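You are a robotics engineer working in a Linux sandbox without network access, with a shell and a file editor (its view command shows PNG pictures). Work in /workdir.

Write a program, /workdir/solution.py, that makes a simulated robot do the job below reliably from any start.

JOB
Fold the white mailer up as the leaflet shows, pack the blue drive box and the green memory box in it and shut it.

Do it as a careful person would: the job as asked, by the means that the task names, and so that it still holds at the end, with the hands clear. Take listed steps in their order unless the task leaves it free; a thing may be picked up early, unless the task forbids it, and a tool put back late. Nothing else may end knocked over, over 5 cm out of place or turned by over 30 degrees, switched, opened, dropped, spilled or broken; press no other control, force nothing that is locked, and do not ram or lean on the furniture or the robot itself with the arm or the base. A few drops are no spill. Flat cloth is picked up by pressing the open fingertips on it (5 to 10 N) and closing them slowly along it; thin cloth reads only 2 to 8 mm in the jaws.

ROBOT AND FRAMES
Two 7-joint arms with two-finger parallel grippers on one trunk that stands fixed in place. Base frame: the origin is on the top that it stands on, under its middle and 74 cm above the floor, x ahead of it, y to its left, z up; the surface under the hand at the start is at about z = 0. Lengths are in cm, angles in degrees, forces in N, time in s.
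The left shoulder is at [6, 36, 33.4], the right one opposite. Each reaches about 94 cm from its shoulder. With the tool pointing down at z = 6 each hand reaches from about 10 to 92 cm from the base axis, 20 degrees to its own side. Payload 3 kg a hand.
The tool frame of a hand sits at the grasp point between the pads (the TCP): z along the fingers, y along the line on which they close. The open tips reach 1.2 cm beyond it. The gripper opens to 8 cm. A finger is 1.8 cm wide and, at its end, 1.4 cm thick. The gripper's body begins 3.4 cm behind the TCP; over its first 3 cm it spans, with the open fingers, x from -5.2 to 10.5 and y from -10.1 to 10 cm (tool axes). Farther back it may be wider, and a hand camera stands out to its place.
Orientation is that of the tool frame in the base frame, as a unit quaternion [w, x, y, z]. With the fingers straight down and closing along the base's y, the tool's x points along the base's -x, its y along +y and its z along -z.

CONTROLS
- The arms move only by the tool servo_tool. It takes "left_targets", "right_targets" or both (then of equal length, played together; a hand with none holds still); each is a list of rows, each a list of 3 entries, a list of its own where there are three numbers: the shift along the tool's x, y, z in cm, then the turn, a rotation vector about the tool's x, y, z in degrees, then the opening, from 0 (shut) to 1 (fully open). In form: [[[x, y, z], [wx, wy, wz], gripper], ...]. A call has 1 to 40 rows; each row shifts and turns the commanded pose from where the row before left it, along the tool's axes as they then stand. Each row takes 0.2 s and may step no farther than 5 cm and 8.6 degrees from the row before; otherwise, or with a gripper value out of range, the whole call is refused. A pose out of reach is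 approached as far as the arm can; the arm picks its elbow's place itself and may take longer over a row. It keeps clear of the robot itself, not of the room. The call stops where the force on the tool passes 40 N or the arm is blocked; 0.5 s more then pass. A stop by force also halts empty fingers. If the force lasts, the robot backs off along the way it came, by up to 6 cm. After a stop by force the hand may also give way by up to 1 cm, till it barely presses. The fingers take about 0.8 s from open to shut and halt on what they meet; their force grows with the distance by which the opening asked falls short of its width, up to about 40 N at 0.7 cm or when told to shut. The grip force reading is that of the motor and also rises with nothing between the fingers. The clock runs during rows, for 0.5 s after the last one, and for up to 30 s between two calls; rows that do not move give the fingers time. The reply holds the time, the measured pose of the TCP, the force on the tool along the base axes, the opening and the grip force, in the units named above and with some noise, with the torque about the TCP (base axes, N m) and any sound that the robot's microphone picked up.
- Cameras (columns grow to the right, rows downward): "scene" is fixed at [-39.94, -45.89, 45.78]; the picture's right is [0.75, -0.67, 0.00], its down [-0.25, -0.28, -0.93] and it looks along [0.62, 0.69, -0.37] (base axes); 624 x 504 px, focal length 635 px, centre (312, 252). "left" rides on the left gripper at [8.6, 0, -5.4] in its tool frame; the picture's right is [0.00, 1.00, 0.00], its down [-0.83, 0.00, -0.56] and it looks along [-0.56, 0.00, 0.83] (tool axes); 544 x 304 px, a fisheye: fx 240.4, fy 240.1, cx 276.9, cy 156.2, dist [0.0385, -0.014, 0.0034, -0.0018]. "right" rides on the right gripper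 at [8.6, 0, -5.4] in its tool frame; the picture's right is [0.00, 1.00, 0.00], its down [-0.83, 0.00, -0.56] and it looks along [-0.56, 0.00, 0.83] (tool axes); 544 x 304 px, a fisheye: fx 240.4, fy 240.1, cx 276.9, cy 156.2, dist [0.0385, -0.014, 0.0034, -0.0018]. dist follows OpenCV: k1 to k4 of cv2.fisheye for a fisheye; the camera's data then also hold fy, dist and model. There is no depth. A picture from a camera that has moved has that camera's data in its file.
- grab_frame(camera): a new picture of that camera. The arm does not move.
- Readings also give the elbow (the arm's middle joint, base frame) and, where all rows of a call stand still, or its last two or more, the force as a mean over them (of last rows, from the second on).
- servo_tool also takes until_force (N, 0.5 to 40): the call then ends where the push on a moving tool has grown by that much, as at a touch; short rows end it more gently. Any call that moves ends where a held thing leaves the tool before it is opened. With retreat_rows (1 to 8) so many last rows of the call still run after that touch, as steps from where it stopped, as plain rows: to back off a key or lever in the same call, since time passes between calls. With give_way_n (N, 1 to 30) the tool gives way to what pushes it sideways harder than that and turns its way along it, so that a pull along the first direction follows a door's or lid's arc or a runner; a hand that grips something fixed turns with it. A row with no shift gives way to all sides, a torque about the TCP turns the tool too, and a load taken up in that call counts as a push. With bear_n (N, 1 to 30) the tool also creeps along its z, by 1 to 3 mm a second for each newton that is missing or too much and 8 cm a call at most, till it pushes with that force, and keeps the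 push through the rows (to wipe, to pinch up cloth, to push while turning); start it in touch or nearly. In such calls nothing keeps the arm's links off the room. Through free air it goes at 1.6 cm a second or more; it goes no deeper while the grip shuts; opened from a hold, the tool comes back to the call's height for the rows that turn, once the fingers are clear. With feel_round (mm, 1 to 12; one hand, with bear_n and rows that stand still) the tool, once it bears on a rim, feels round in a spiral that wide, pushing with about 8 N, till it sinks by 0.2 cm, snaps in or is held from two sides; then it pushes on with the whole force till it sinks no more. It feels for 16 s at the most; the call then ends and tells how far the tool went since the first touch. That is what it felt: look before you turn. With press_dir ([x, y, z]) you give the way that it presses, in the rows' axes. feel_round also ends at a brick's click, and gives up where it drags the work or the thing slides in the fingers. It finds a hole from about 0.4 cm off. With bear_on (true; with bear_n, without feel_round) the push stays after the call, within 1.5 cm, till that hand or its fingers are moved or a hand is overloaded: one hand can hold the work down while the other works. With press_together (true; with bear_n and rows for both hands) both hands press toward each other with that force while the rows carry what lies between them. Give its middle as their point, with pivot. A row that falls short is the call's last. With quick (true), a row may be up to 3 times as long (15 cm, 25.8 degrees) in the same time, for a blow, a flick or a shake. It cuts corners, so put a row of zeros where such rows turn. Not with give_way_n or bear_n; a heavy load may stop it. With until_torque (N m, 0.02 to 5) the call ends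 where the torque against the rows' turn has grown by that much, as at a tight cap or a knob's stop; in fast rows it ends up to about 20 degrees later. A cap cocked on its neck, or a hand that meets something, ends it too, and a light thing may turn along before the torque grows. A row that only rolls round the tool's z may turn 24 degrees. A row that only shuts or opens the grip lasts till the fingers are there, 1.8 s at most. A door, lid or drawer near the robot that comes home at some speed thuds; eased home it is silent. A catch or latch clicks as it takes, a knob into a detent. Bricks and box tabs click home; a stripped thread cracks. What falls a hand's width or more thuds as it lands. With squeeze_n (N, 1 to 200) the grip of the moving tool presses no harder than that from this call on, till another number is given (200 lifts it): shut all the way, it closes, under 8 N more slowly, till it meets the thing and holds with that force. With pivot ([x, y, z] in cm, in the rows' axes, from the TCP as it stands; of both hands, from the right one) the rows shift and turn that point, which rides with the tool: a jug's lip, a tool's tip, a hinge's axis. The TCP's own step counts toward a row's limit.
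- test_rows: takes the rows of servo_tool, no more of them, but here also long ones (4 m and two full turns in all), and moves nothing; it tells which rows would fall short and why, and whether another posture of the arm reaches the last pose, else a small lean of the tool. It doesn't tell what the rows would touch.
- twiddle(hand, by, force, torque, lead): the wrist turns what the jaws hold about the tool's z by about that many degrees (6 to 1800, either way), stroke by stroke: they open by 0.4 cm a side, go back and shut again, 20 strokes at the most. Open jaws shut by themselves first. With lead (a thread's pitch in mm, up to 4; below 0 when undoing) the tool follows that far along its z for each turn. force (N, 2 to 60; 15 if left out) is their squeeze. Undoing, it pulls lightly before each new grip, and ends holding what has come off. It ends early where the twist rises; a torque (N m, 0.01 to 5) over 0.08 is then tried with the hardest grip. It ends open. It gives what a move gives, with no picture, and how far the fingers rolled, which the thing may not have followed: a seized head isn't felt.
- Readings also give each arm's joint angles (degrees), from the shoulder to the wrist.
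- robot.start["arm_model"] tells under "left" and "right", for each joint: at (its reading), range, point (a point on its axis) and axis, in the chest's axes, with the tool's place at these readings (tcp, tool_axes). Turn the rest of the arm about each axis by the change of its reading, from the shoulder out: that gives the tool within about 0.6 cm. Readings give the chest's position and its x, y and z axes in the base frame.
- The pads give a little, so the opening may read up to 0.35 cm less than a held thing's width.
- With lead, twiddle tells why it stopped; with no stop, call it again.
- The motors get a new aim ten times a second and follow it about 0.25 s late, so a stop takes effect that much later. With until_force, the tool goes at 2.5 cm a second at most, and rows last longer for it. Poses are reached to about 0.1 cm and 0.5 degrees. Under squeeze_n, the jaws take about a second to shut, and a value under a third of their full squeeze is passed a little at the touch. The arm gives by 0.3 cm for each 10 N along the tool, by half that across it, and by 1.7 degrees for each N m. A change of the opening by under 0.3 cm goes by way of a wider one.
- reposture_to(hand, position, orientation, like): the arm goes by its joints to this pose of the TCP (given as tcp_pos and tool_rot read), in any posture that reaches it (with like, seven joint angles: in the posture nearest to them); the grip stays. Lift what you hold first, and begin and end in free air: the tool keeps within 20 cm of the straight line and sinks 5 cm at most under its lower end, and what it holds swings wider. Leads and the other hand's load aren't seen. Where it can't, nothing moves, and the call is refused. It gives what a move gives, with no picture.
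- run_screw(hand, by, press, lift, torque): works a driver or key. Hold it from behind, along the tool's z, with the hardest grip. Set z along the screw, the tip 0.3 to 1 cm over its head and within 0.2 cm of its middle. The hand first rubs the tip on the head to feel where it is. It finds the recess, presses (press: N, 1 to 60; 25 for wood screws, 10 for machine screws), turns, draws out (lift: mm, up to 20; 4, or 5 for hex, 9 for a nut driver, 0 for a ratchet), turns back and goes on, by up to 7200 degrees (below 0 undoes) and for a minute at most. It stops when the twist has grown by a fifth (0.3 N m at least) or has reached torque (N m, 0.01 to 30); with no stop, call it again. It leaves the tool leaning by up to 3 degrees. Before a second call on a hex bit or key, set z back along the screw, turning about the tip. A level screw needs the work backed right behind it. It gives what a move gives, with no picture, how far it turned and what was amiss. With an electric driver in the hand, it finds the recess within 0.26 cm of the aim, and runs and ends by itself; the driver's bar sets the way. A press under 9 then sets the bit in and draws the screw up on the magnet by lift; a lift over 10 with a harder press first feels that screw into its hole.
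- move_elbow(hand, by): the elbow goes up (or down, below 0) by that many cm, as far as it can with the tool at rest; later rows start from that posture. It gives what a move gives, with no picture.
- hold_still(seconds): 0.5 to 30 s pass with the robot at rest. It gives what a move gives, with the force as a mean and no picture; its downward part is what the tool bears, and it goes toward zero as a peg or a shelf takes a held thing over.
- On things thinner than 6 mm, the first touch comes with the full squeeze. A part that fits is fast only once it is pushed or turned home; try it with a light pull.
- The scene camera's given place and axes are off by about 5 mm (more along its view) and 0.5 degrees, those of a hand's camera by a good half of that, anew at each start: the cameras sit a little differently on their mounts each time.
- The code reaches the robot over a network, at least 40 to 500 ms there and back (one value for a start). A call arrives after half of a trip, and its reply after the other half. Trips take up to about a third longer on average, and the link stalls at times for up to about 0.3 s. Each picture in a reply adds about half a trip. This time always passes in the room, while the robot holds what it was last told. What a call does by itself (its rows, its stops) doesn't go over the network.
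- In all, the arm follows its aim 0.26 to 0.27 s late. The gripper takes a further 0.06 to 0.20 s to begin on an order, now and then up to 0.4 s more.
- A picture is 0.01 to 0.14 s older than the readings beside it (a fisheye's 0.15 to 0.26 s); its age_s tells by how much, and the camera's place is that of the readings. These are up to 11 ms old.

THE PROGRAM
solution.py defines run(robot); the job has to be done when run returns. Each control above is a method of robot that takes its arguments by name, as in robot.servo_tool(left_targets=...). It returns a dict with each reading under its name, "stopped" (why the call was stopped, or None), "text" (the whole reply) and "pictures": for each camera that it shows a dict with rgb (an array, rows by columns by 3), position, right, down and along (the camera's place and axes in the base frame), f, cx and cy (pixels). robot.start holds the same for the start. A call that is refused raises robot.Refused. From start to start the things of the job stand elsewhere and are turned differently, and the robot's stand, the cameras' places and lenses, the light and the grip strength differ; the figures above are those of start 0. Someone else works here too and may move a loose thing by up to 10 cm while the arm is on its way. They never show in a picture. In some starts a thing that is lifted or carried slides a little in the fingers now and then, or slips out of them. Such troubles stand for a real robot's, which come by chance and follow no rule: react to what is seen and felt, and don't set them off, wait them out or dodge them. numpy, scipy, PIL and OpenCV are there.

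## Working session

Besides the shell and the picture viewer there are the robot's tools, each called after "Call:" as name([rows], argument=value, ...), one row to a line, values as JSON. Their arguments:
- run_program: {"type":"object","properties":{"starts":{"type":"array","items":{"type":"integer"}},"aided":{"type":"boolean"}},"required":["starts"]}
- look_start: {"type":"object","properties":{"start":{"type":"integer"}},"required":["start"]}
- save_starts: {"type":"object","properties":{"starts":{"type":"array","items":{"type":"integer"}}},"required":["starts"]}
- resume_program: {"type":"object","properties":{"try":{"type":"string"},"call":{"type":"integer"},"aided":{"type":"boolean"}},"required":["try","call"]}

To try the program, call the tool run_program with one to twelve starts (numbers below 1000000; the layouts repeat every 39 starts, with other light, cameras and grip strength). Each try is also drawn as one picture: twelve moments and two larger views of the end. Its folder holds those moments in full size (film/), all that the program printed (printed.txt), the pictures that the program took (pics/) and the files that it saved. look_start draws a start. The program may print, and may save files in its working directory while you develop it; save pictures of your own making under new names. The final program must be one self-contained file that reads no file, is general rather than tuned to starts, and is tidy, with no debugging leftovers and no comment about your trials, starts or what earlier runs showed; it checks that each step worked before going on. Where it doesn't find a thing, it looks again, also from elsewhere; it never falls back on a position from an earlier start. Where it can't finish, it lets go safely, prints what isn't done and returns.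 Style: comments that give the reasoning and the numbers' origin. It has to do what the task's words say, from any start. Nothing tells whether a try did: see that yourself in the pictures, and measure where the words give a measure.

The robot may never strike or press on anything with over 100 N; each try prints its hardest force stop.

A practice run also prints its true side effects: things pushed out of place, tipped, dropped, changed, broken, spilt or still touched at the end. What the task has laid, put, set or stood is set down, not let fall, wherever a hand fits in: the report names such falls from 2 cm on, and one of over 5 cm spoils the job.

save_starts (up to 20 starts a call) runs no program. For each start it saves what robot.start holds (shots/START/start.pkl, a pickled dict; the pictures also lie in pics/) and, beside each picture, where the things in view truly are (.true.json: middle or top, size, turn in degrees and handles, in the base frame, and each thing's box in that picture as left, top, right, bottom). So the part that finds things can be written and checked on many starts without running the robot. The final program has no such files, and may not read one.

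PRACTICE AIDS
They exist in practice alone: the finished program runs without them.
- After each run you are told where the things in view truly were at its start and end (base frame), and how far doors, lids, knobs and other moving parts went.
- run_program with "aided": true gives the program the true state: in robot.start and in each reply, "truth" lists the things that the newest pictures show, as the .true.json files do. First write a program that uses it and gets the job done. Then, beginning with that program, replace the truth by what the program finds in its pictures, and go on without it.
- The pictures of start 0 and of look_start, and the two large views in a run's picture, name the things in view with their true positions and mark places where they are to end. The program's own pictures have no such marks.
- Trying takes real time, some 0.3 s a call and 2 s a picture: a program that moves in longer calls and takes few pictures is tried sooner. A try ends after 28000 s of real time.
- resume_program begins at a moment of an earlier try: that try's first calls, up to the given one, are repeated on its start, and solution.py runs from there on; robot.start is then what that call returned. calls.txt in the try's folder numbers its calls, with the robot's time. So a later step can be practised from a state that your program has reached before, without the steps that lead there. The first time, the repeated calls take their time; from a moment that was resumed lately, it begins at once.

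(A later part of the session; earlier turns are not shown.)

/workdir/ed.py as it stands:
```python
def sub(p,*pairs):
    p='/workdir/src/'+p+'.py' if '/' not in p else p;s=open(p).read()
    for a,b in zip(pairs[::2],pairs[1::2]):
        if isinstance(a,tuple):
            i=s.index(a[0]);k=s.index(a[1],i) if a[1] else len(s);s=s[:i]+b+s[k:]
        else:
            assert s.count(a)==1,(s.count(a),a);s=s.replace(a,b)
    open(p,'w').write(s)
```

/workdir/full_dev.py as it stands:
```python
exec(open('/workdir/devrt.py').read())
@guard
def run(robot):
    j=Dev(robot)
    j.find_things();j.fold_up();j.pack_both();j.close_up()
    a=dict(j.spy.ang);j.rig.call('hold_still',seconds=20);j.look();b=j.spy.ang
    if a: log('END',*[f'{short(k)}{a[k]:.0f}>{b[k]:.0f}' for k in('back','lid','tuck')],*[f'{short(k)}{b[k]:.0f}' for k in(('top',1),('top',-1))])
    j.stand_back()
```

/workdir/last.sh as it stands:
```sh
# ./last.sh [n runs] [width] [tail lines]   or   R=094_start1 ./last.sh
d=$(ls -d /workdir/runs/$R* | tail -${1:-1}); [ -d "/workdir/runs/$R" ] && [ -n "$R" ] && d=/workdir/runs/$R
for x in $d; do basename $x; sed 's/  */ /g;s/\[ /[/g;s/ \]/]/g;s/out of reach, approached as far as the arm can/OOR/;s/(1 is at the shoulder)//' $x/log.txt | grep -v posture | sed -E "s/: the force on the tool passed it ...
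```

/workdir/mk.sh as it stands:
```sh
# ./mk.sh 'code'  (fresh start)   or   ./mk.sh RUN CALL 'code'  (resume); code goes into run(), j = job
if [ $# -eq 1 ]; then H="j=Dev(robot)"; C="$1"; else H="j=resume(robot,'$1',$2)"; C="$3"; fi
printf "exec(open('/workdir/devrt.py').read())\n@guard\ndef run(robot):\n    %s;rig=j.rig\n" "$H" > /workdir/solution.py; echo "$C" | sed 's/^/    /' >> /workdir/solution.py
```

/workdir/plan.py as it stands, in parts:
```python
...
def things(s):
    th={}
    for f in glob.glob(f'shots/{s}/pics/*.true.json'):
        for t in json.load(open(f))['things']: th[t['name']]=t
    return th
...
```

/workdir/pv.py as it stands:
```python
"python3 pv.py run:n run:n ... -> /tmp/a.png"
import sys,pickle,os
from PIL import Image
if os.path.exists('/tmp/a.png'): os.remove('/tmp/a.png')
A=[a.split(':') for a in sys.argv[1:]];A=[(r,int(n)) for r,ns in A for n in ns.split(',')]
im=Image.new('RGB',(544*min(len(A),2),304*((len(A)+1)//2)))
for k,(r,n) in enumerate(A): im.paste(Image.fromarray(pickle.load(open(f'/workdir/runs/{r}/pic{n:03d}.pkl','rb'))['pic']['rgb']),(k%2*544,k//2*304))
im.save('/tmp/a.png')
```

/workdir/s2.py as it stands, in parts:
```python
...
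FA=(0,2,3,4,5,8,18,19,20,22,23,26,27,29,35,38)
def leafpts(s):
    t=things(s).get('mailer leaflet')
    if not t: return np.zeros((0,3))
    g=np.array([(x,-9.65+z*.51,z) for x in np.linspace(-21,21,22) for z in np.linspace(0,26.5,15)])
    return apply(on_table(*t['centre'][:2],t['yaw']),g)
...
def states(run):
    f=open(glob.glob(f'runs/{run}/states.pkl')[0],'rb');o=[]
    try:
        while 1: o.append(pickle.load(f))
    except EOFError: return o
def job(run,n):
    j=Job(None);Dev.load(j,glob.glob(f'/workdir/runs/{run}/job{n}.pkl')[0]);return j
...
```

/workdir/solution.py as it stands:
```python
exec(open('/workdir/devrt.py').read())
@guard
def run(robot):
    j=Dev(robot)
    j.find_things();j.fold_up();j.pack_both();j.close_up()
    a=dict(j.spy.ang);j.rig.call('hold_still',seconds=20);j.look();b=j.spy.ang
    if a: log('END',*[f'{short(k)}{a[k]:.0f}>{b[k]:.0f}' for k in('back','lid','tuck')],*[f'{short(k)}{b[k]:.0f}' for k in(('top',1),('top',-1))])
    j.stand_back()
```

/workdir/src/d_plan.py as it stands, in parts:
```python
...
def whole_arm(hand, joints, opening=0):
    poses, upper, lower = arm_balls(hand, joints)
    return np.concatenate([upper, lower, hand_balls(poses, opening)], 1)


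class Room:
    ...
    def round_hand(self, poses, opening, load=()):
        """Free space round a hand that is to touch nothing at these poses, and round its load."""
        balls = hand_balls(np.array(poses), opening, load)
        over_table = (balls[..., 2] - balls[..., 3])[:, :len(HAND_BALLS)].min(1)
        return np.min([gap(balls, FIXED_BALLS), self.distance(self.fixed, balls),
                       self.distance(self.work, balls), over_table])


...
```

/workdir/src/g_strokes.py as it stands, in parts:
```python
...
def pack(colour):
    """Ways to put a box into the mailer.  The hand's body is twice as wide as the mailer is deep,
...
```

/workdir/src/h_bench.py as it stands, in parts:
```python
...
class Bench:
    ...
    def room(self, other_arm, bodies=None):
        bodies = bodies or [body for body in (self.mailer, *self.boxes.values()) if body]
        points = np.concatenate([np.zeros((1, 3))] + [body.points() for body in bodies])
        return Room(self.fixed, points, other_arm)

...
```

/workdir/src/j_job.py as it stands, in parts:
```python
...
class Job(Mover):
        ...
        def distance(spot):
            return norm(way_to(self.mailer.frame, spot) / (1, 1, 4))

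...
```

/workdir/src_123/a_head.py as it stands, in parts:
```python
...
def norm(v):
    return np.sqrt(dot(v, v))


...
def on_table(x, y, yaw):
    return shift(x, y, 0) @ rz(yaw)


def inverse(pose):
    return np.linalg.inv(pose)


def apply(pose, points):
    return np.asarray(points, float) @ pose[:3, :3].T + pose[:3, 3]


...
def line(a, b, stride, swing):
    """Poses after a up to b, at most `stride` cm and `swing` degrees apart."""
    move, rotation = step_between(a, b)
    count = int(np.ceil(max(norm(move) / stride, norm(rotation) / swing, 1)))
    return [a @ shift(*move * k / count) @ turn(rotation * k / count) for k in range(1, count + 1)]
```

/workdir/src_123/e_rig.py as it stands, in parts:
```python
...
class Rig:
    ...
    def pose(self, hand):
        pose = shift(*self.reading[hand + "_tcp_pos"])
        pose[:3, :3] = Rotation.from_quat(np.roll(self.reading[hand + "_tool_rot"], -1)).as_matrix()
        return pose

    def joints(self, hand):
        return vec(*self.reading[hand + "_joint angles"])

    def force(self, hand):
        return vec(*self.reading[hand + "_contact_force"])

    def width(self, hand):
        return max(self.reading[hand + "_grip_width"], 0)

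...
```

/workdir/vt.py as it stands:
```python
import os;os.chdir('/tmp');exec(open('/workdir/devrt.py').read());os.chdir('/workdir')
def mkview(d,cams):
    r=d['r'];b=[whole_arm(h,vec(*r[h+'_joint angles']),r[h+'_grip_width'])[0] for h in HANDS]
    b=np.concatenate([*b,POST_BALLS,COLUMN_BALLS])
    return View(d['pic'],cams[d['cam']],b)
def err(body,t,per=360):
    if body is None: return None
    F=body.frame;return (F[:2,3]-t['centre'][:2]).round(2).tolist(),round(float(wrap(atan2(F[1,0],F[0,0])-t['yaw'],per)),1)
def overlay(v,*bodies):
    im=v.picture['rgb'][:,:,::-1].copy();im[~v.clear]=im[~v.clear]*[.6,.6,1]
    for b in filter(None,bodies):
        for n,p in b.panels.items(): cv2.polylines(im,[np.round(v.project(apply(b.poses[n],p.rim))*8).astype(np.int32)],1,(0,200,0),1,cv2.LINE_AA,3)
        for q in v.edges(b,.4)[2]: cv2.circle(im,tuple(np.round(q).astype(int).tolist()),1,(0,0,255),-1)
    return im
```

View /tmp/a.png

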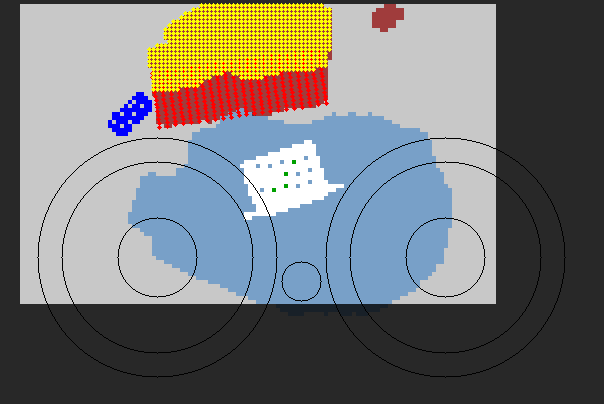

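```bash
cd /workdir && sed -n '/^class Transfer/,$p' src/i_move.py | sed -n '1,12p;/def bystanders/,$p'; R=134_start1092 ./last.sh 1 150 | tail -28 | head -7
```

```text
class Transfer(NamedTuple):
    """A plan for taking a box, carrying it and putting it down."""
    rating: float
    taking: Plan
    flight: list
    putting: Plan


class Mover(Bench):
    """Brings the mailer and the boxes to other places."""

    def table_round(self, frame, points):
    def bystanders(self, colour, mailer):
        """What a hand that handles this box has to keep clear of; flat card is no hindrance."""
        bodies = [mailer] + [box for name, box in self.boxes.items() if name != colour]
        points = np.concatenate([POST_BALLS[:1, :3]] + [body.points() for body in bodies])
        return Room(self.fixed, points[points[:, 2] > 0.7], np.zeros(0))

    def plan_beside(self, room, frame, hand, stroke):
        """A plan for a stroke on which the hand touches nothing of this room."""
        free = room.round_hand(poses_of(frame, stroke), max(way.opening for way in stroke)) + 1
        plan = self.plan(frame, hand, stroke) if free > 1 else Plan(-np.inf)
        return plan._replace(rating=min(plan.rating, free))

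    def pick_plans(self, frame, room, tilts, least=1):
        """A box close under a shoulder is out of that arm's reach unless the hand is tilted."""
        hands = sorted(HANDS, key=lambda hand: -SIDE[hand] * frame[1, 3])
        for hand, tilt, half_turn in product(hands, tilts, (0, 180)):
            along = 2.5 * sin(tilt) * cos(half_turn)
            plan = self.plan_beside(room, frame, hand, pick(along, rz(half_turn) @ ry(180 + tilt)))
            if plan.rating > least:
                yield plan

    def transfer_plans(self, colour, taking, putting, mailer):
        """Ways to join two plans.  A box may slip and tumble, so it had better stay well within the
        bare table, the more so the higher it is."""
        def strays(flight):
            lack = [2 + way.pose[2, 3] / 4 - self.table_round(way.pose, [(0, 0, 0)]) for way in flight]
            return np.clip(lack, 0, 4).sum() / 4

        hand, room = taking.hand, self.bystanders(colour, mailer)
        before, after = poses_of(taking.frame, taking.stroke), poses_of(putting.frame, putting.stroke)
        load = apply(inverse(taking.stroke[3].pose), list(product((-4, -1.3, 1.3, 4), (-1.2, 1.2), [0.8])))
        for flight in sorted(flights(hand, before[-1], after[0]), key=strays):
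            poses = [flight[1].pose]
            for way in flight[2:-1]:
                poses += line(poses[-1], way.pose, 3, 20)
            free = room.round_hand(poses, BOX_SIZE[colour][1], np.insert(load, 3, 1.3, 1)) + 0.8
            if free > 1:
                tracks, ratings = self.tracks(hand, before + poses + after, [mailer])
                for track, rating in zip(tracks[:1], ratings):
                    rating = min(rating, free, 0.8 + 2 / (1 + strays(flight)))
                    yield Transfer(rating, taking._replace(starts={hand: track[0]}), flight, putting)

    def holds(self, hand, colour):
        return abs(self.rig.width(hand) + 0.2 - BOX_SIZE[colour][1]) < 0.6

    def transfer(self, colour, plan):
        _, taking, flight, putting = plan
        hand, planned = taking.hand, taking.frame
        self.rig.play(hand, [self.rig.aim[hand]._replace(opening=8)])
        self.take_places(taking)
        if not self.spot_box(colour, [self.snap(hand)], 6):
            raise Mishap("the box is no longer where it was")
        x, y, yaw = spot_of(inverse(planned) @ self.boxes[colour].frame)
        if np.hypot(x, y) > 2 or abs(wrap(yaw, 180)) > 10 or self.is_on_edge(colour):
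            raise Mishap("the box has been moved")
        origin = planned @ on_table(x, y, wrap(yaw, 180))
        self.rig.perform(hand, origin, taking.stroke)
        try:
            for leg in (flight[1:4], flight[4:7], flight[7:], []):
                if not self.holds(hand, colour):
                    raise Mishap("the box is not in the jaws")
                self.rig.play(hand, leg)
                self.boxes[colour] = self.boxes[colour].at(shift(*self.rig.pose(hand)[:2, 3], 0))
            self.rig.perform(hand, putting.frame, putting.stroke)
            self.boxes[colour] = self.boxes[colour].at(putting.frame)
        except Mishap:
            if self.holds(hand, colour):  # it is put back rather than let fall
                flown = np.argmin([norm((way.pose - self.rig.pose(hand))[:2, 3]) for way in flight])
                self.rig.play(hand, flight[flown::-1])
                self.rig.perform(hand, origin, put(taking.stroke[3].pose, BOX_SIZE[colour][1], 3.5))
                self.boxes[colour] = self.boxes[colour].at(origin)
            raise

    def taken_cells(self, colour):
        taken = ~self.free | footprint(POST_BALLS[:1], 6) | footprint(COLUMN_BALLS, 10)
        for name, box in self.boxes.items():
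            taken |= footprint(box.points(), 5) & (name != colour)
        return taken

    def draw_out(self, colour):
        """Drag a box into the open from where no hand can grip it.  One on its edge falls flat."""
        seemed_on_edge = self.is_on_edge(colour)
        self.search_box(colour)
        if seemed_on_edge and not self.is_on_edge(colour):  # a slanting view can deceive
            return
        box = self.boxes[colour]
        panel = box.panels["box"]
        # The fingertip goes on its middle, or near an arm's foot on its outer end.
        tops = [(panel.rim.max(0) - 0.8) * (x, y, 0) for x, y in product((0, 1, -1), repeat=2)]
        top = max(apply(box.frame @ shift(0, 0, 2 * panel.half), tops),
                  key=lambda point: min(gap(np.append(point, 0)[None], BERTH_BALLS), 3))
        taken = self.taken_cells(colour) | footprint(self.mailer.points(), 0)

        def hindrance(move):
            """It should end 32 cm from the shoulders, and a hand's breadth from other things."""
            swept = np.concatenate([box.points() + move * t for t in (0.4, 0.7, 1)])
            reach = min(norm((top + move - SHOULDER * MIRROR[hand])[:2]) for hand in HANDS)
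            return (np.sum(taken & footprint(swept, 0)) + max(32 - reach, 0) + norm(move) / 10
                    + max(13 - self.fixed.query(top + move)[0], 0)
                    + 10 * self.is_on_edge(colour) * abs(unit(move) @ box.frame[:3, 0]))

        def plan_drag(move):
            strokes = (drag(top, rz(yaw) @ attitude(1, 0, lean, 4), move)
                       for lean in (30, -30, -48, -62, 12) for yaw in range(0, 360, 30))
            plan = best_of(self.plan_beside(room, np.eye(4), hand, stroke)
                           for stroke in strokes for hand in HANDS)
            return plan.rating, plan, move

        room = self.bystanders(colour, self.mailer)
        moves = [length * vec(cos(a), sin(a), 0) for length in (6, 10, 14) for a in range(-105, 106, 15)]
        _, plan, move = best_of(map(plan_drag, sorted(moves, key=hindrance)[:12]), 1)[:3]
        self.carry_out(plan or Plan(-np.inf))
        self.boxes[colour] = box.at(shift(*move) @ box.frame)
        self.search_box(colour)

    def waiting_places(self, colour, hand, zone):
        """Frames on free table within this hand's reach and outside the zone, the best first."""
        box, taken = self.boxes[colour], self.taken_cells(colour)
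        reach = norm((GRID - SHOULDER * MIRROR[hand])[..., :2])
        # A plain posture reaches no nearer than 30 cm, and the way to the mailer should be short.
        score = np.minimum(distance_from(zone), 6) + np.minimum(distance_from(taken), 7) / 3
        score -= norm(GRID - (33, 20 * SIDE[hand], 0)) / 20 + np.clip((31.5 - reach) / 2, 0, 3)
        score[(distance_from(taken) < 4) | (reach < 22) | (reach > 75) | (GRID[..., 0] < 5)] = 0
        while score.max() > 0.5:
            x, y, _ = best = GRID.reshape(-1, 3)[score.argmax()]
            score[norm(GRID - best) < 5] = 0
            for frame in (on_table(x, y, yaw) for yaw in range(0, 360, 45)):
                if not np.any(footprint(box.at(frame).points(), 1) & (zone | taken)):
                    yield frame

    def set_aside(self, colour, zone):
        """Put a box where it is out of the way and easily taken, or at least drag it nearer."""
        def plans(taking):
            stroke = put(taking.stroke[3].pose, BOX_SIZE[colour][1], 3.5)
            for frame in islice(self.waiting_places(colour, taking.hand, zone), 24):
                putting = self.plan_beside(room, frame, taking.hand, stroke)
                if putting.rating > 1.5 and any(self.pick_plans(frame, room, (0,), 2)):
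                    yield from islice(self.transfer_plans(colour, taking, putting, self.mailer), 6)

        room = self.bystanders(colour, self.mailer)
        takings = self.pick_plans(self.boxes[colour].frame, room, (0, 15, -15, 30, -30, 42, -42))
        plan = best_of((plan for taking in takings for plan in plans(taking)), 1.3)
        if plan.rating < 0.5 or self.is_on_edge(colour):
            return self.draw_out(colour)
        self.transfer(colour, plan)
        if not self.spot_box(colour, [self.snap(plan.taking.hand)], 6):
            raise Mishap("the box is not where it was put")


 251>> heard: click, click
262 t698 R2.4 r22:0.34 see [26.4 4.5 108.6] lo90 lt90 li90 | li97 lt82 rt82 ri98
262 <transfer green R1.5 tilt0 [48. -19. 175.] [26. 4. 109.]
275 t732 R2.6 see [26.5 4.4 108.5] | li97 lt82 rt82 ri98
275 <transfer blue L1.1 tilt0 [42. 43. 135.] [26. 4. 109.]
 284>> stopped in row 8 (left hand) at 46 N
! 286 packing the blue box: stopped in row 8 (left hand) at 46 N (the readin
```

```bash
cd /workdir && cat > t3.py <<'E'
from s2 import *
run='134_start1092'
j=job(run,275)
t=things(1092%39)['mailer leaflet'];print(t)
L=on_table(*t['centre'][:2],t['yaw']);I=inverse(L)
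T=cKDTree(leafpts(1092%39))
S={r['n']:r for r in states(run)}
R=Rig.__new__(Rig)
for n in (277,278,279,281,282):
    R.reading=S[n];B=whole_arm('left',R.joints('left'),R.width('left'))[0]
    d=T.query(B[:,:3])[0]-B[:,3];e=j.fixed.query(B[:,:3])[0]-B[:,3];k=d.argmin()
    print(n,'true gap %.1f'%d.min(),k,apply(I,B[k,:3]),B[k,3],'model gap %.1f'%e.min(),e.argmin())
R.reading=S[281];P=R.pose('left');print(P[:3])
print(np.unique(np.round(apply(I,j.fixed.data)[(np.abs(apply(I,j.fixed.data)[:,0]+20)<1)][:,1:]/ (1,1)),axis=0)[:30].T)
E
python3 t3.py; python3 pv.py 134_start1092:275,280; sed -n '/^def flights/,/^class/p' src/i_move.py
```

```text
{'name': 'mailer leaflet', 'centre': [51.2, 16.1, 13.3], 'size': [42.0, 19.3, 26.5], 'yaw': -82.0, 'tilt': 0, 'foot_top_z': [0.0, 26.5], 'box': [5, 195, 155, 339]}
277 true gap 18.7 39 [-29.6  -9.8  39.7] 2.2 model gap 17.8 39
278 true gap 4.1 39 [-24.5  -5.   20.4] 2.2 model gap 4.1 39
279 true gap 2.0 39 [-25.   -3.2  15.3] 2.2 model gap 2.0 39
281 true gap 2.0 39 [-25.1  -3.1  11.2] 2.2 model gap 2.1 39
282 true gap 7.8 31 [-22.4  -7.3  26.7] 2.4 model gap 7.2 31
[[-0.7  0.7  0.  42.2]
 [ 0.7  0.7  0.  43. ]
 [ 0.   0.  -1.   5.2]]
[[-10.  -9.  -8.  -8.  -7.  -7.  -6.  -6.  -6.  -5.  -5.  -5.  -5.  -4.  -4.  -4.  -4.  -4.  -3.  -3.  -3.  -3.  -3.  -3.  -2.  -2.  -2.  -2.  -2.  -2.]
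 [  0.   0.   0.   3.   0.   3.   0.   3.   6.   0.   3.   6.   9.   0.   3.   6.   9.  12.   0.   3.   6.   9.  12.  15.   0.   3.   6.   9.  12.  15.]]
def flights(hand, start, end):
    """Ways for a load from one pose to another, on arcs round the shoulder.  (reposture_to often
    refuses a loaded hand, and would swing the load high and wide.)"""
    def polar(pose, point=(0, 0, 0)):
        x, y, z = apply(pose, point) - foot
        return np.hypot(x, y), atan2(y, x), z

    foot, wrist = SHOULDER * MIRROR[hand] * (1, 1, 0), (0, 0, -HAND_LENGTH)
    rotation = step_between(start, end)[1]
    long_way = -np.copysign(360, start[2, :3] @ rotation)
    for rise, bulge, spin in product((2, 8, 18), (0, -5, 5, -10), (0, long_way)):
        ways = []
        for t, (radius, bearing, z) in zip(np.linspace(0, 1, 11), np.linspace(polar(start), polar(end), 11)):
            pose = rz(spin * t) @ start @ turn(rotation * t)
            radius += bulge * sin(180 * t)
            pose[:3, 3] = foot + (radius * cos(bearing), radius * sin(bearing), z + rise * sin(180 * t))
            # Close to the shoulder the hand leans, so that its wrist stays 31 cm out.
            lean = np.clip(3 * (31 - polar(pose, wrist)[0]), 0, 45 * abs(sin(180 * t)))
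            pose[:3, :3] = (rz(bearing) @ ry(lean) @ rz(-bearing) @ pose)[:3, :3]
            ways.append(Way(pose, 0, 2))
        yield ways


class Transfer(NamedTuple):
```

View /tmp/a.png

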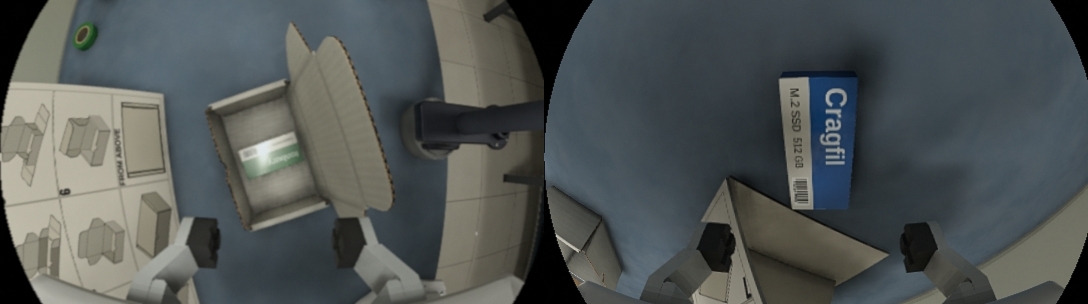

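```bash
cd /workdir && cp -r src src_134 && python3 - <<'E'
from ed import sub
sub('i_move','''            poses = [flight[1].pose]
            for way in flight[2:-1]:
                poses += line(poses[-1], way.pose, 3, 20)
            free = room.round_hand(poses, BOX_SIZE[colour][1], np.insert(load, 3, 1.3, 1)) + 0.8
''','''            poses = [flight[0].pose]
            for way in flight[1:-1]:
                poses += line(poses[-1], way.pose, 3, 15)
            # The leaflet is so light that it would be swept along unfelt, so it gets a wide berth.
            berth = np.minimum(np.arange(len(poses) - 1), 2.5)
            free = room.round_hand(poses[1:], BOX_SIZE[colour][1], np.insert(load, 3, 1.3, 1), berth) + 0.8
''')
sub('d_plan','def round_hand(self, poses, opening, load=()):','def round_hand(self, poses, opening, load=(), berth=0):',
'self.distance(self.fixed, balls),\n                       self.distance(self.work, balls), over_table','self.distance(self.fixed, balls) - berth,\n                       self.distance(self.work, balls), over_table')
E
cat > t3.py <<'E'
from s2 import *
import sys
class Stop(Exception): pass
for d in sorted(glob.glob('runs/1[23][0-9]_start1???')):
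    s=int(d[-4:])
    if s%39 not in FA or not os.path.exists(d+'/log.txt'): continue
    out=[]
    for l in open(d+'/log.txt'):
        m=re.match(r'(\d+) <transfer (\w+) (\w+) ([\d.]+)',l)
        if m and os.path.exists(f'{d}/job{m[1]}.pkl'):
            j=job(d[5:],int(m[1]))
            if j.mailer.angles['inner',-1]<70: continue
            if m[2]=='blue': j.boxes.pop('green',None)
            def tf(c,p): raise Stop(f'{p.rating:.1f}'+('' if norm((p.putting.frame-j.mailer.frame)[:3,3])<1 else ' aside'))
            def other(n):
                def f(*a): raise Stop(n)
                return f
            j.transfer=tf;j.draw_out=other('drag');j.plan_move=other('move')
            t=time.time()
            try: j.pack(m[2])
            except Stop as e: out.append(f'{m[2]} {m[4]}->{e} {time.time()-t:.0f}s')
    if out: print(d[5:],' | '.join(out),flush=True)
E
python3 t3.py
```

```text
121_start1033 green 1.6->1.6 0s | blue 2.2->2.2 0s
121_start1034 green 2.1->2.1 1s | blue 1.5->1.5 0s
121_start1036 green 2.3->2.0 2s | blue 1.9->1.7 0s
121_start1037 green 2.6->2.0 1s | blue 1.9->1.9 5s
121_start1040 green 1.6->1.8 0s | blue 1.9->2.6 2s
121_start1041 green 1.9->1.6 aside 30s | blue 1.6->1.6 1s
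121_start1043 green 1.2->1.2 3s | blue 2.5->2.3 0s
123_start1049 green 2.0->1.5 aside 14s | blue 2.8->2.8 0s
123_start1052 green 2.6->2.1 2s | blue 1.5->1.7 4s
123_start1053 green 1.5->1.5 1s | blue 1.4->1.9 aside 1s
123_start1055 green 2.7->2.7 5s | blue 1.3->drag 15s
123_start1056 green 1.9->1.9 aside 62s | blue 2.2->2.0 0s
124_start1057 green 1.7->1.7 1s | blue 1.9->1.9 0s
124_start1058 green 2.3->2.3 aside 44s | blue 1.6->1.6 0s
124_start1061 green 1.0->0.9 3s | blue 1.9->1.6 0s
131_start1071 green 1.5->1.5 aside 61s | blue 1.9->1.9 0s
131_start1072 green 1.5->1.6 2s | blue 1.9->1.9 0s
131_start1073 green 1.6->1.6 2s | blue 2.8->2.8 0s
131_start1075 green 1.5->1.5 3s | blue 1.5->1.5 0s
131_start1076 green 1.8->1.8 0s | blue 2.1->2.1 5s
131_start1079 green 1.9->1.9 0s | blue 1.7->2.6 1s
131_start1080 green 1.8->1.8 aside 38s | blue 2.8->2.8 0s
134_start1082 green 1.1->1.1 3s | blue 2.8->2.8 0s
134_start1088 green 1.9->1.9 0s | blue 2.0->2.0 0s
134_start1091 green 1.5->1.5 2s | blue 1.6->2.1 4s
134_start1092 green 1.5->1.5 1s | blue 1.1->2.0 aside 6s | blue 2.6->2.6 0s
```

```bash
cd /workdir && grep -n 'transfer blue' runs/123_start1055/log.txt; ./mk.sh 134_start1092 275 'j.boxes.pop("green");j.look();j.pack("blue")'
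```

```text
42:333 <transfer blue left 1.3 tilt0 [ 28.  63. -67.] [ 27.   5. 108.]
```

Call:
resume_program(try="134_start1092", call=275, aided=true)

```text
start 1092: the program ran to its end; ended at 793 s after 24 calls; force stops 0; side effects: none; picture: runs/135_start1092/film.png
truly, at the start (base frame, cm): white mailer middle [13.5, 19.3, 0.2], turned -109.0 degrees; blue drive box middle [24.1, 49.5, 0.8], turned 151.0 degrees; white mailer inside top [13.8, 19.2, 0.3], turned -109.0 degrees; green memory box middle [25.5, -16.9, 0.8], turned 48.0 degrees; mailer leaflet middle [51.1, 16.1, 13.3], turned -82.0 degrees; white mailer tuck flap middle [36.5, 11.5, 0.2], turned to -0.0 degrees (shut 90.0, open 0.0); white mailer lid middle [29.1, 14.0, 0.2], turned to -0.0 degrees (shut 90.0, open 0.0); white mailer right lid wing middle [26.0, 4.7, 0.2], turned to 0.0 degrees (shut 90.0, open 0.0); insulating tape middle [66.0, -21.0, 1.0], turned -90.0 degrees; white mailer left lid wing middle [32.4, 23.3, 0.2], turned to 0.0 degrees (shut 90.0, open 0.0); white mailer back wall middle [21.4, 16.6, 0.2], turned to -0.0 degrees (shut 90.0, open 0.0); white mailer right back ear middle [17.7, 6.4, 0.2], turned to 0.0 degrees (shut 90.0, open 0.0); mug middle [63.0, -35.0, 4.8], turned -50.0 degrees; white mailer left back ear middle [24.7, 27.0, 0.2], turned to 0.0 degrees (shut 90.0, open 0.0)
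truly, at the end (base frame, cm): white mailer middle [26.7, 4.4, 0.2], turned 108.0 degrees; blue drive box middle [25.8, 4.4, 2.7], turned 87.0 degrees; white mailer inside top [26.3, 4.3, 0.3], turned 108.0 degrees; green memory box middle [26.4, 4.5, 1.1], turned 19.0 degrees; white mailer tuck flap middle [19.0, 1.9, 18.9], turned to -0.0 degrees (shut 90.0, open 0.0); white mailer lid middle [20.1, 2.3, 11.2], turned to -1.6 degrees (shut 90.0, open 0.0); white mailer left lid wing middle [23.1, -7.1, 11.2], turned to -0.4 degrees (shut 90.0, open 0.0); white mailer right lid wing middle [17.1, 11.6, 11.2], turned to 0.2 degrees (shut 90.0, open 0.0); white mailer left wall top middle [29.3, -3.7, 6.1], turned to 82.1 degrees (shut 90.0, open 0.0); white mailer left back ear middle [26.1, -4.8, 3.2], turned to 89.4 degrees (shut 90.0, open 0.0); white mailer left inner wall middle [29.2, -3.4, 3.2], turned to 97.1 degrees (shut 90.0, open 0.0); white mailer right wall top middle [24.1, 12.5, 6.1], turned to 81.7 degrees (shut 90.0, open 0.0); white mailer back wall middle [21.2, 2.6, 3.1], turned to 83.0 degrees (shut 90.0, open 0.0); white mailer left outer wall middle [29.4, -4.0, 3.1], turned to 89.5 degrees (shut 90.0, open 0.0); white mailer front wall middle [32.2, 6.2, 3.1], turned to 83.0 degrees (shut 90.0, open 0.0); white mailer right inner wall middle [24.2, 12.1, 3.3], turned to 97.5 degrees (shut 90.0, open 0.0)
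truly, parts that move: white mailer tuck flap turns from 90 (shut) to 0 (open) degrees: -0 at the start, -0 to -0 on the way, -0 at the end; white mailer lid turns from 90 (shut) to 0 (open) degrees: -0 at the start, -1.6 to 0.1 on the way, -1.6 at the end; white mailer right lid wing turns from 90 (shut) to 0 (open) degrees: 0 at the start, 0 to 0.2 on the way, 0.2 at the end; white mailer left lid wing turns from 90 (shut) to 0 (open) degrees: 0 at the start, -0.5 to 0.2 on the way, -0.4 at the end; white mailer back wall turns from 90 (shut) to 0 (open) degrees: -0 at the start, -0.1 to 89.2 on the way, 83 at the end; white mailer right back ear turns from 90 (shut) to 0 (open) degrees: 0 at the start, 0 to 142.6 on the way, 89.4 at the end; white mailer left back ear turns from 90 (shut) to 0 (open) degrees: 0 at the start, 0 to 144.3 on the way, 89.4 at the end; white mailer left inner wall turns from 90 (shut) to 0 (open) degrees: 0 at the start, 0 to 110.4 on the way, 97.1 at the end
```

```bash
cd /workdir && ./last.sh 1 170; python3 t7.py 135; cat t7.py; R=134_start1084 ./last.sh 1 150 | tail -7;  R=134_start1088 ./last.sh 1 150 | head -9
```

```text
135_start1092
277 t734 see [26.5 4.4 108.5] | rt82 ri98 lt82
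277 <transfer blue L2.0 tilt0 [42. 43. 135.] [33. 54. 45.]
288 <transfer blue L2.6 tilt0 [33. 54. 45.] [26. 4. 108.]
299 t793 L2.0 L2.7 see [26.7 4.5 107.8] | rt82 ri98 lt82 li97
from s2 import *
import sys
for d in sorted(glob.glob('runs/*')):
    run=os.path.basename(d)
    if int(run[:3])<int(sys.argv[1]) or not os.path.exists(d+'/states.pkl'): continue
    P={}
    for r in states(run):
        for t in r.get('truth',[]):
            n=t['name']
            if n.startswith(('white mailer','blue drive','green memory')): continue
            if n in P and norm(vec(*t['centre'])-P[n][1])>.15: print(run,n,P[n][0],r['n'],vec(*t['centre'])-P[n][1])
            P[n]=r['n'],vec(*t['centre'])
299 t868 L2.4 see [27.9 -9.9 59.9] rw92 |
311 t909 R2.6 see [27.7 -9.7 59.9] T25 | lt86
329 t973 R1.7 see [27.6 -9.9 59.6] B87 L89 T84 | L94 lt86
! again 329 shutting the lid
346 t1023 R1.7 see [27.6 -9.9 59.4] | L95 lt86
351 t1051 see [27.6 -9.8 59.4] | L95 lt86
END B86>86 L95>95 T84>84 rt89 lt86
134_start1088
17 found [10. -17. -77.] [22. 12. 48.] [27. -42. -28.]
17 <transfer blue L1.3 tilt0 [22. 12. 48.] [36. 26. 180.]
27 <transfer green R1.3 tilt15 [27. -42. -28.] [38. -39. -90.]
 34>> stopped in row 10 (right hand) at 43 N
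! 34 setting the green box aside: stopped in row 10 (right hand) at 43 N (t
40 <transfer green R2.2 tilt15 [29. -45. -38.] [38. -39. 180.]
59 t138 L1.5 R1.8 R2.6 L2.5 see [9.2 -2.5 -80.4] | 
73 t180 R2.0 l21:0.30 see [9.3 -2.8 -79.9] rbe83 | 
```

```bash
cd /workdir && cat > t3.py <<'E'
from s2 import *
R=Rig.__new__(Rig)
for r in states('134_start1088'):
    if 29<=r['n']<=37:
        R.reading=r;P=R.pose('right');t=[t for t in r.get('truth',[]) if 'green' in t['name']]
        print(r['n'],P[:3,3],P[:3,2],R.force('right'),'w%.1f'%R.width('right'),R.joints('right'),[(x['centre'],x['tilt']) for x in t],(r['stopped'] or '')[:330])
E
python3 t3.py
```

```text
29 [ 31.1 -44.   36.7] [-0.6 -0.  -0.8] [-0.6  0.5  0.7] w8.0 [-15.6 -30.    3.3 141.1  -6.  102.  -12.9] [([27.1, -41.7, 0.8], 0)] 
30 [ 33.4 -35.9  29.6] [-0.4  0.9 -0. ] [ 0.1 -0.6  0.5] w8.0 [ 55.4  23.2 -88.7 141.4  45.8 130.3 -20.2] [([27.1, -41.7, 0.8], 0)] 
31 [ 29.8 -43.   17.1] [-0.2  0.1 -1. ] [-0.5  0.1 -0.3] w8.0 [  97.3   79.8 -103.8  165.6   64.5   94.7  -40.7] [([27.1, -41.7, 0.8], 0)] 
32 [ 28.  -42.    9.4] [-0.2  0.1 -1. ] [-0.3  1.2 -0.2] w8.0 [ 99.1  75.5 -87.3 169.5  79.8  86.8 -40.5] [([27.1, -41.7, 0.8], 0)] 
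34 [ 28.5 -42.2   3. ] [-0.2  0.1 -1. ] [0.7 0.5 3.8] w0.0 [ 92.7  74.5 -71.4 166.1  94.1  80.3 -42.7] [([29.3, -45.2, 0.8], 0)] stopped in row 10 (right hand): the force on the tool passed its limit at 43 N (the readings are from after the stop); the commanded pose is now the measured one
35 [ 28.5 -42.2   3. ] [-0.2  0.1 -1. ] [0.4 1.  4.6] w1.5 [ 92.7  74.5 -71.4 166.   94.1  80.2 -42.7] [([29.2, -45.4, 0.8], 0)] 
36 [ 28.5 -42.2   4.9] [-0.2  0.1 -1. ] [ 0.5  0.  -1. ] w1.6 [ 94.9  73.9 -76.1 167.4  90.   81.3 -41.8] [([29.2, -45.4, 0.8], 0)] 
37 [ 29.6 -42.8   9.8] [-0.2  0.1 -1. ] [0.  0.4 0.1] w1.6 [ 96.2  75.4 -87.7 167.2  79.3  85.4 -40.9] [([29.2, -45.4, 0.8], 0)] 
```

```bash
cd /workdir && cp full_dev.py solution.py
```

```text
(no output)
```

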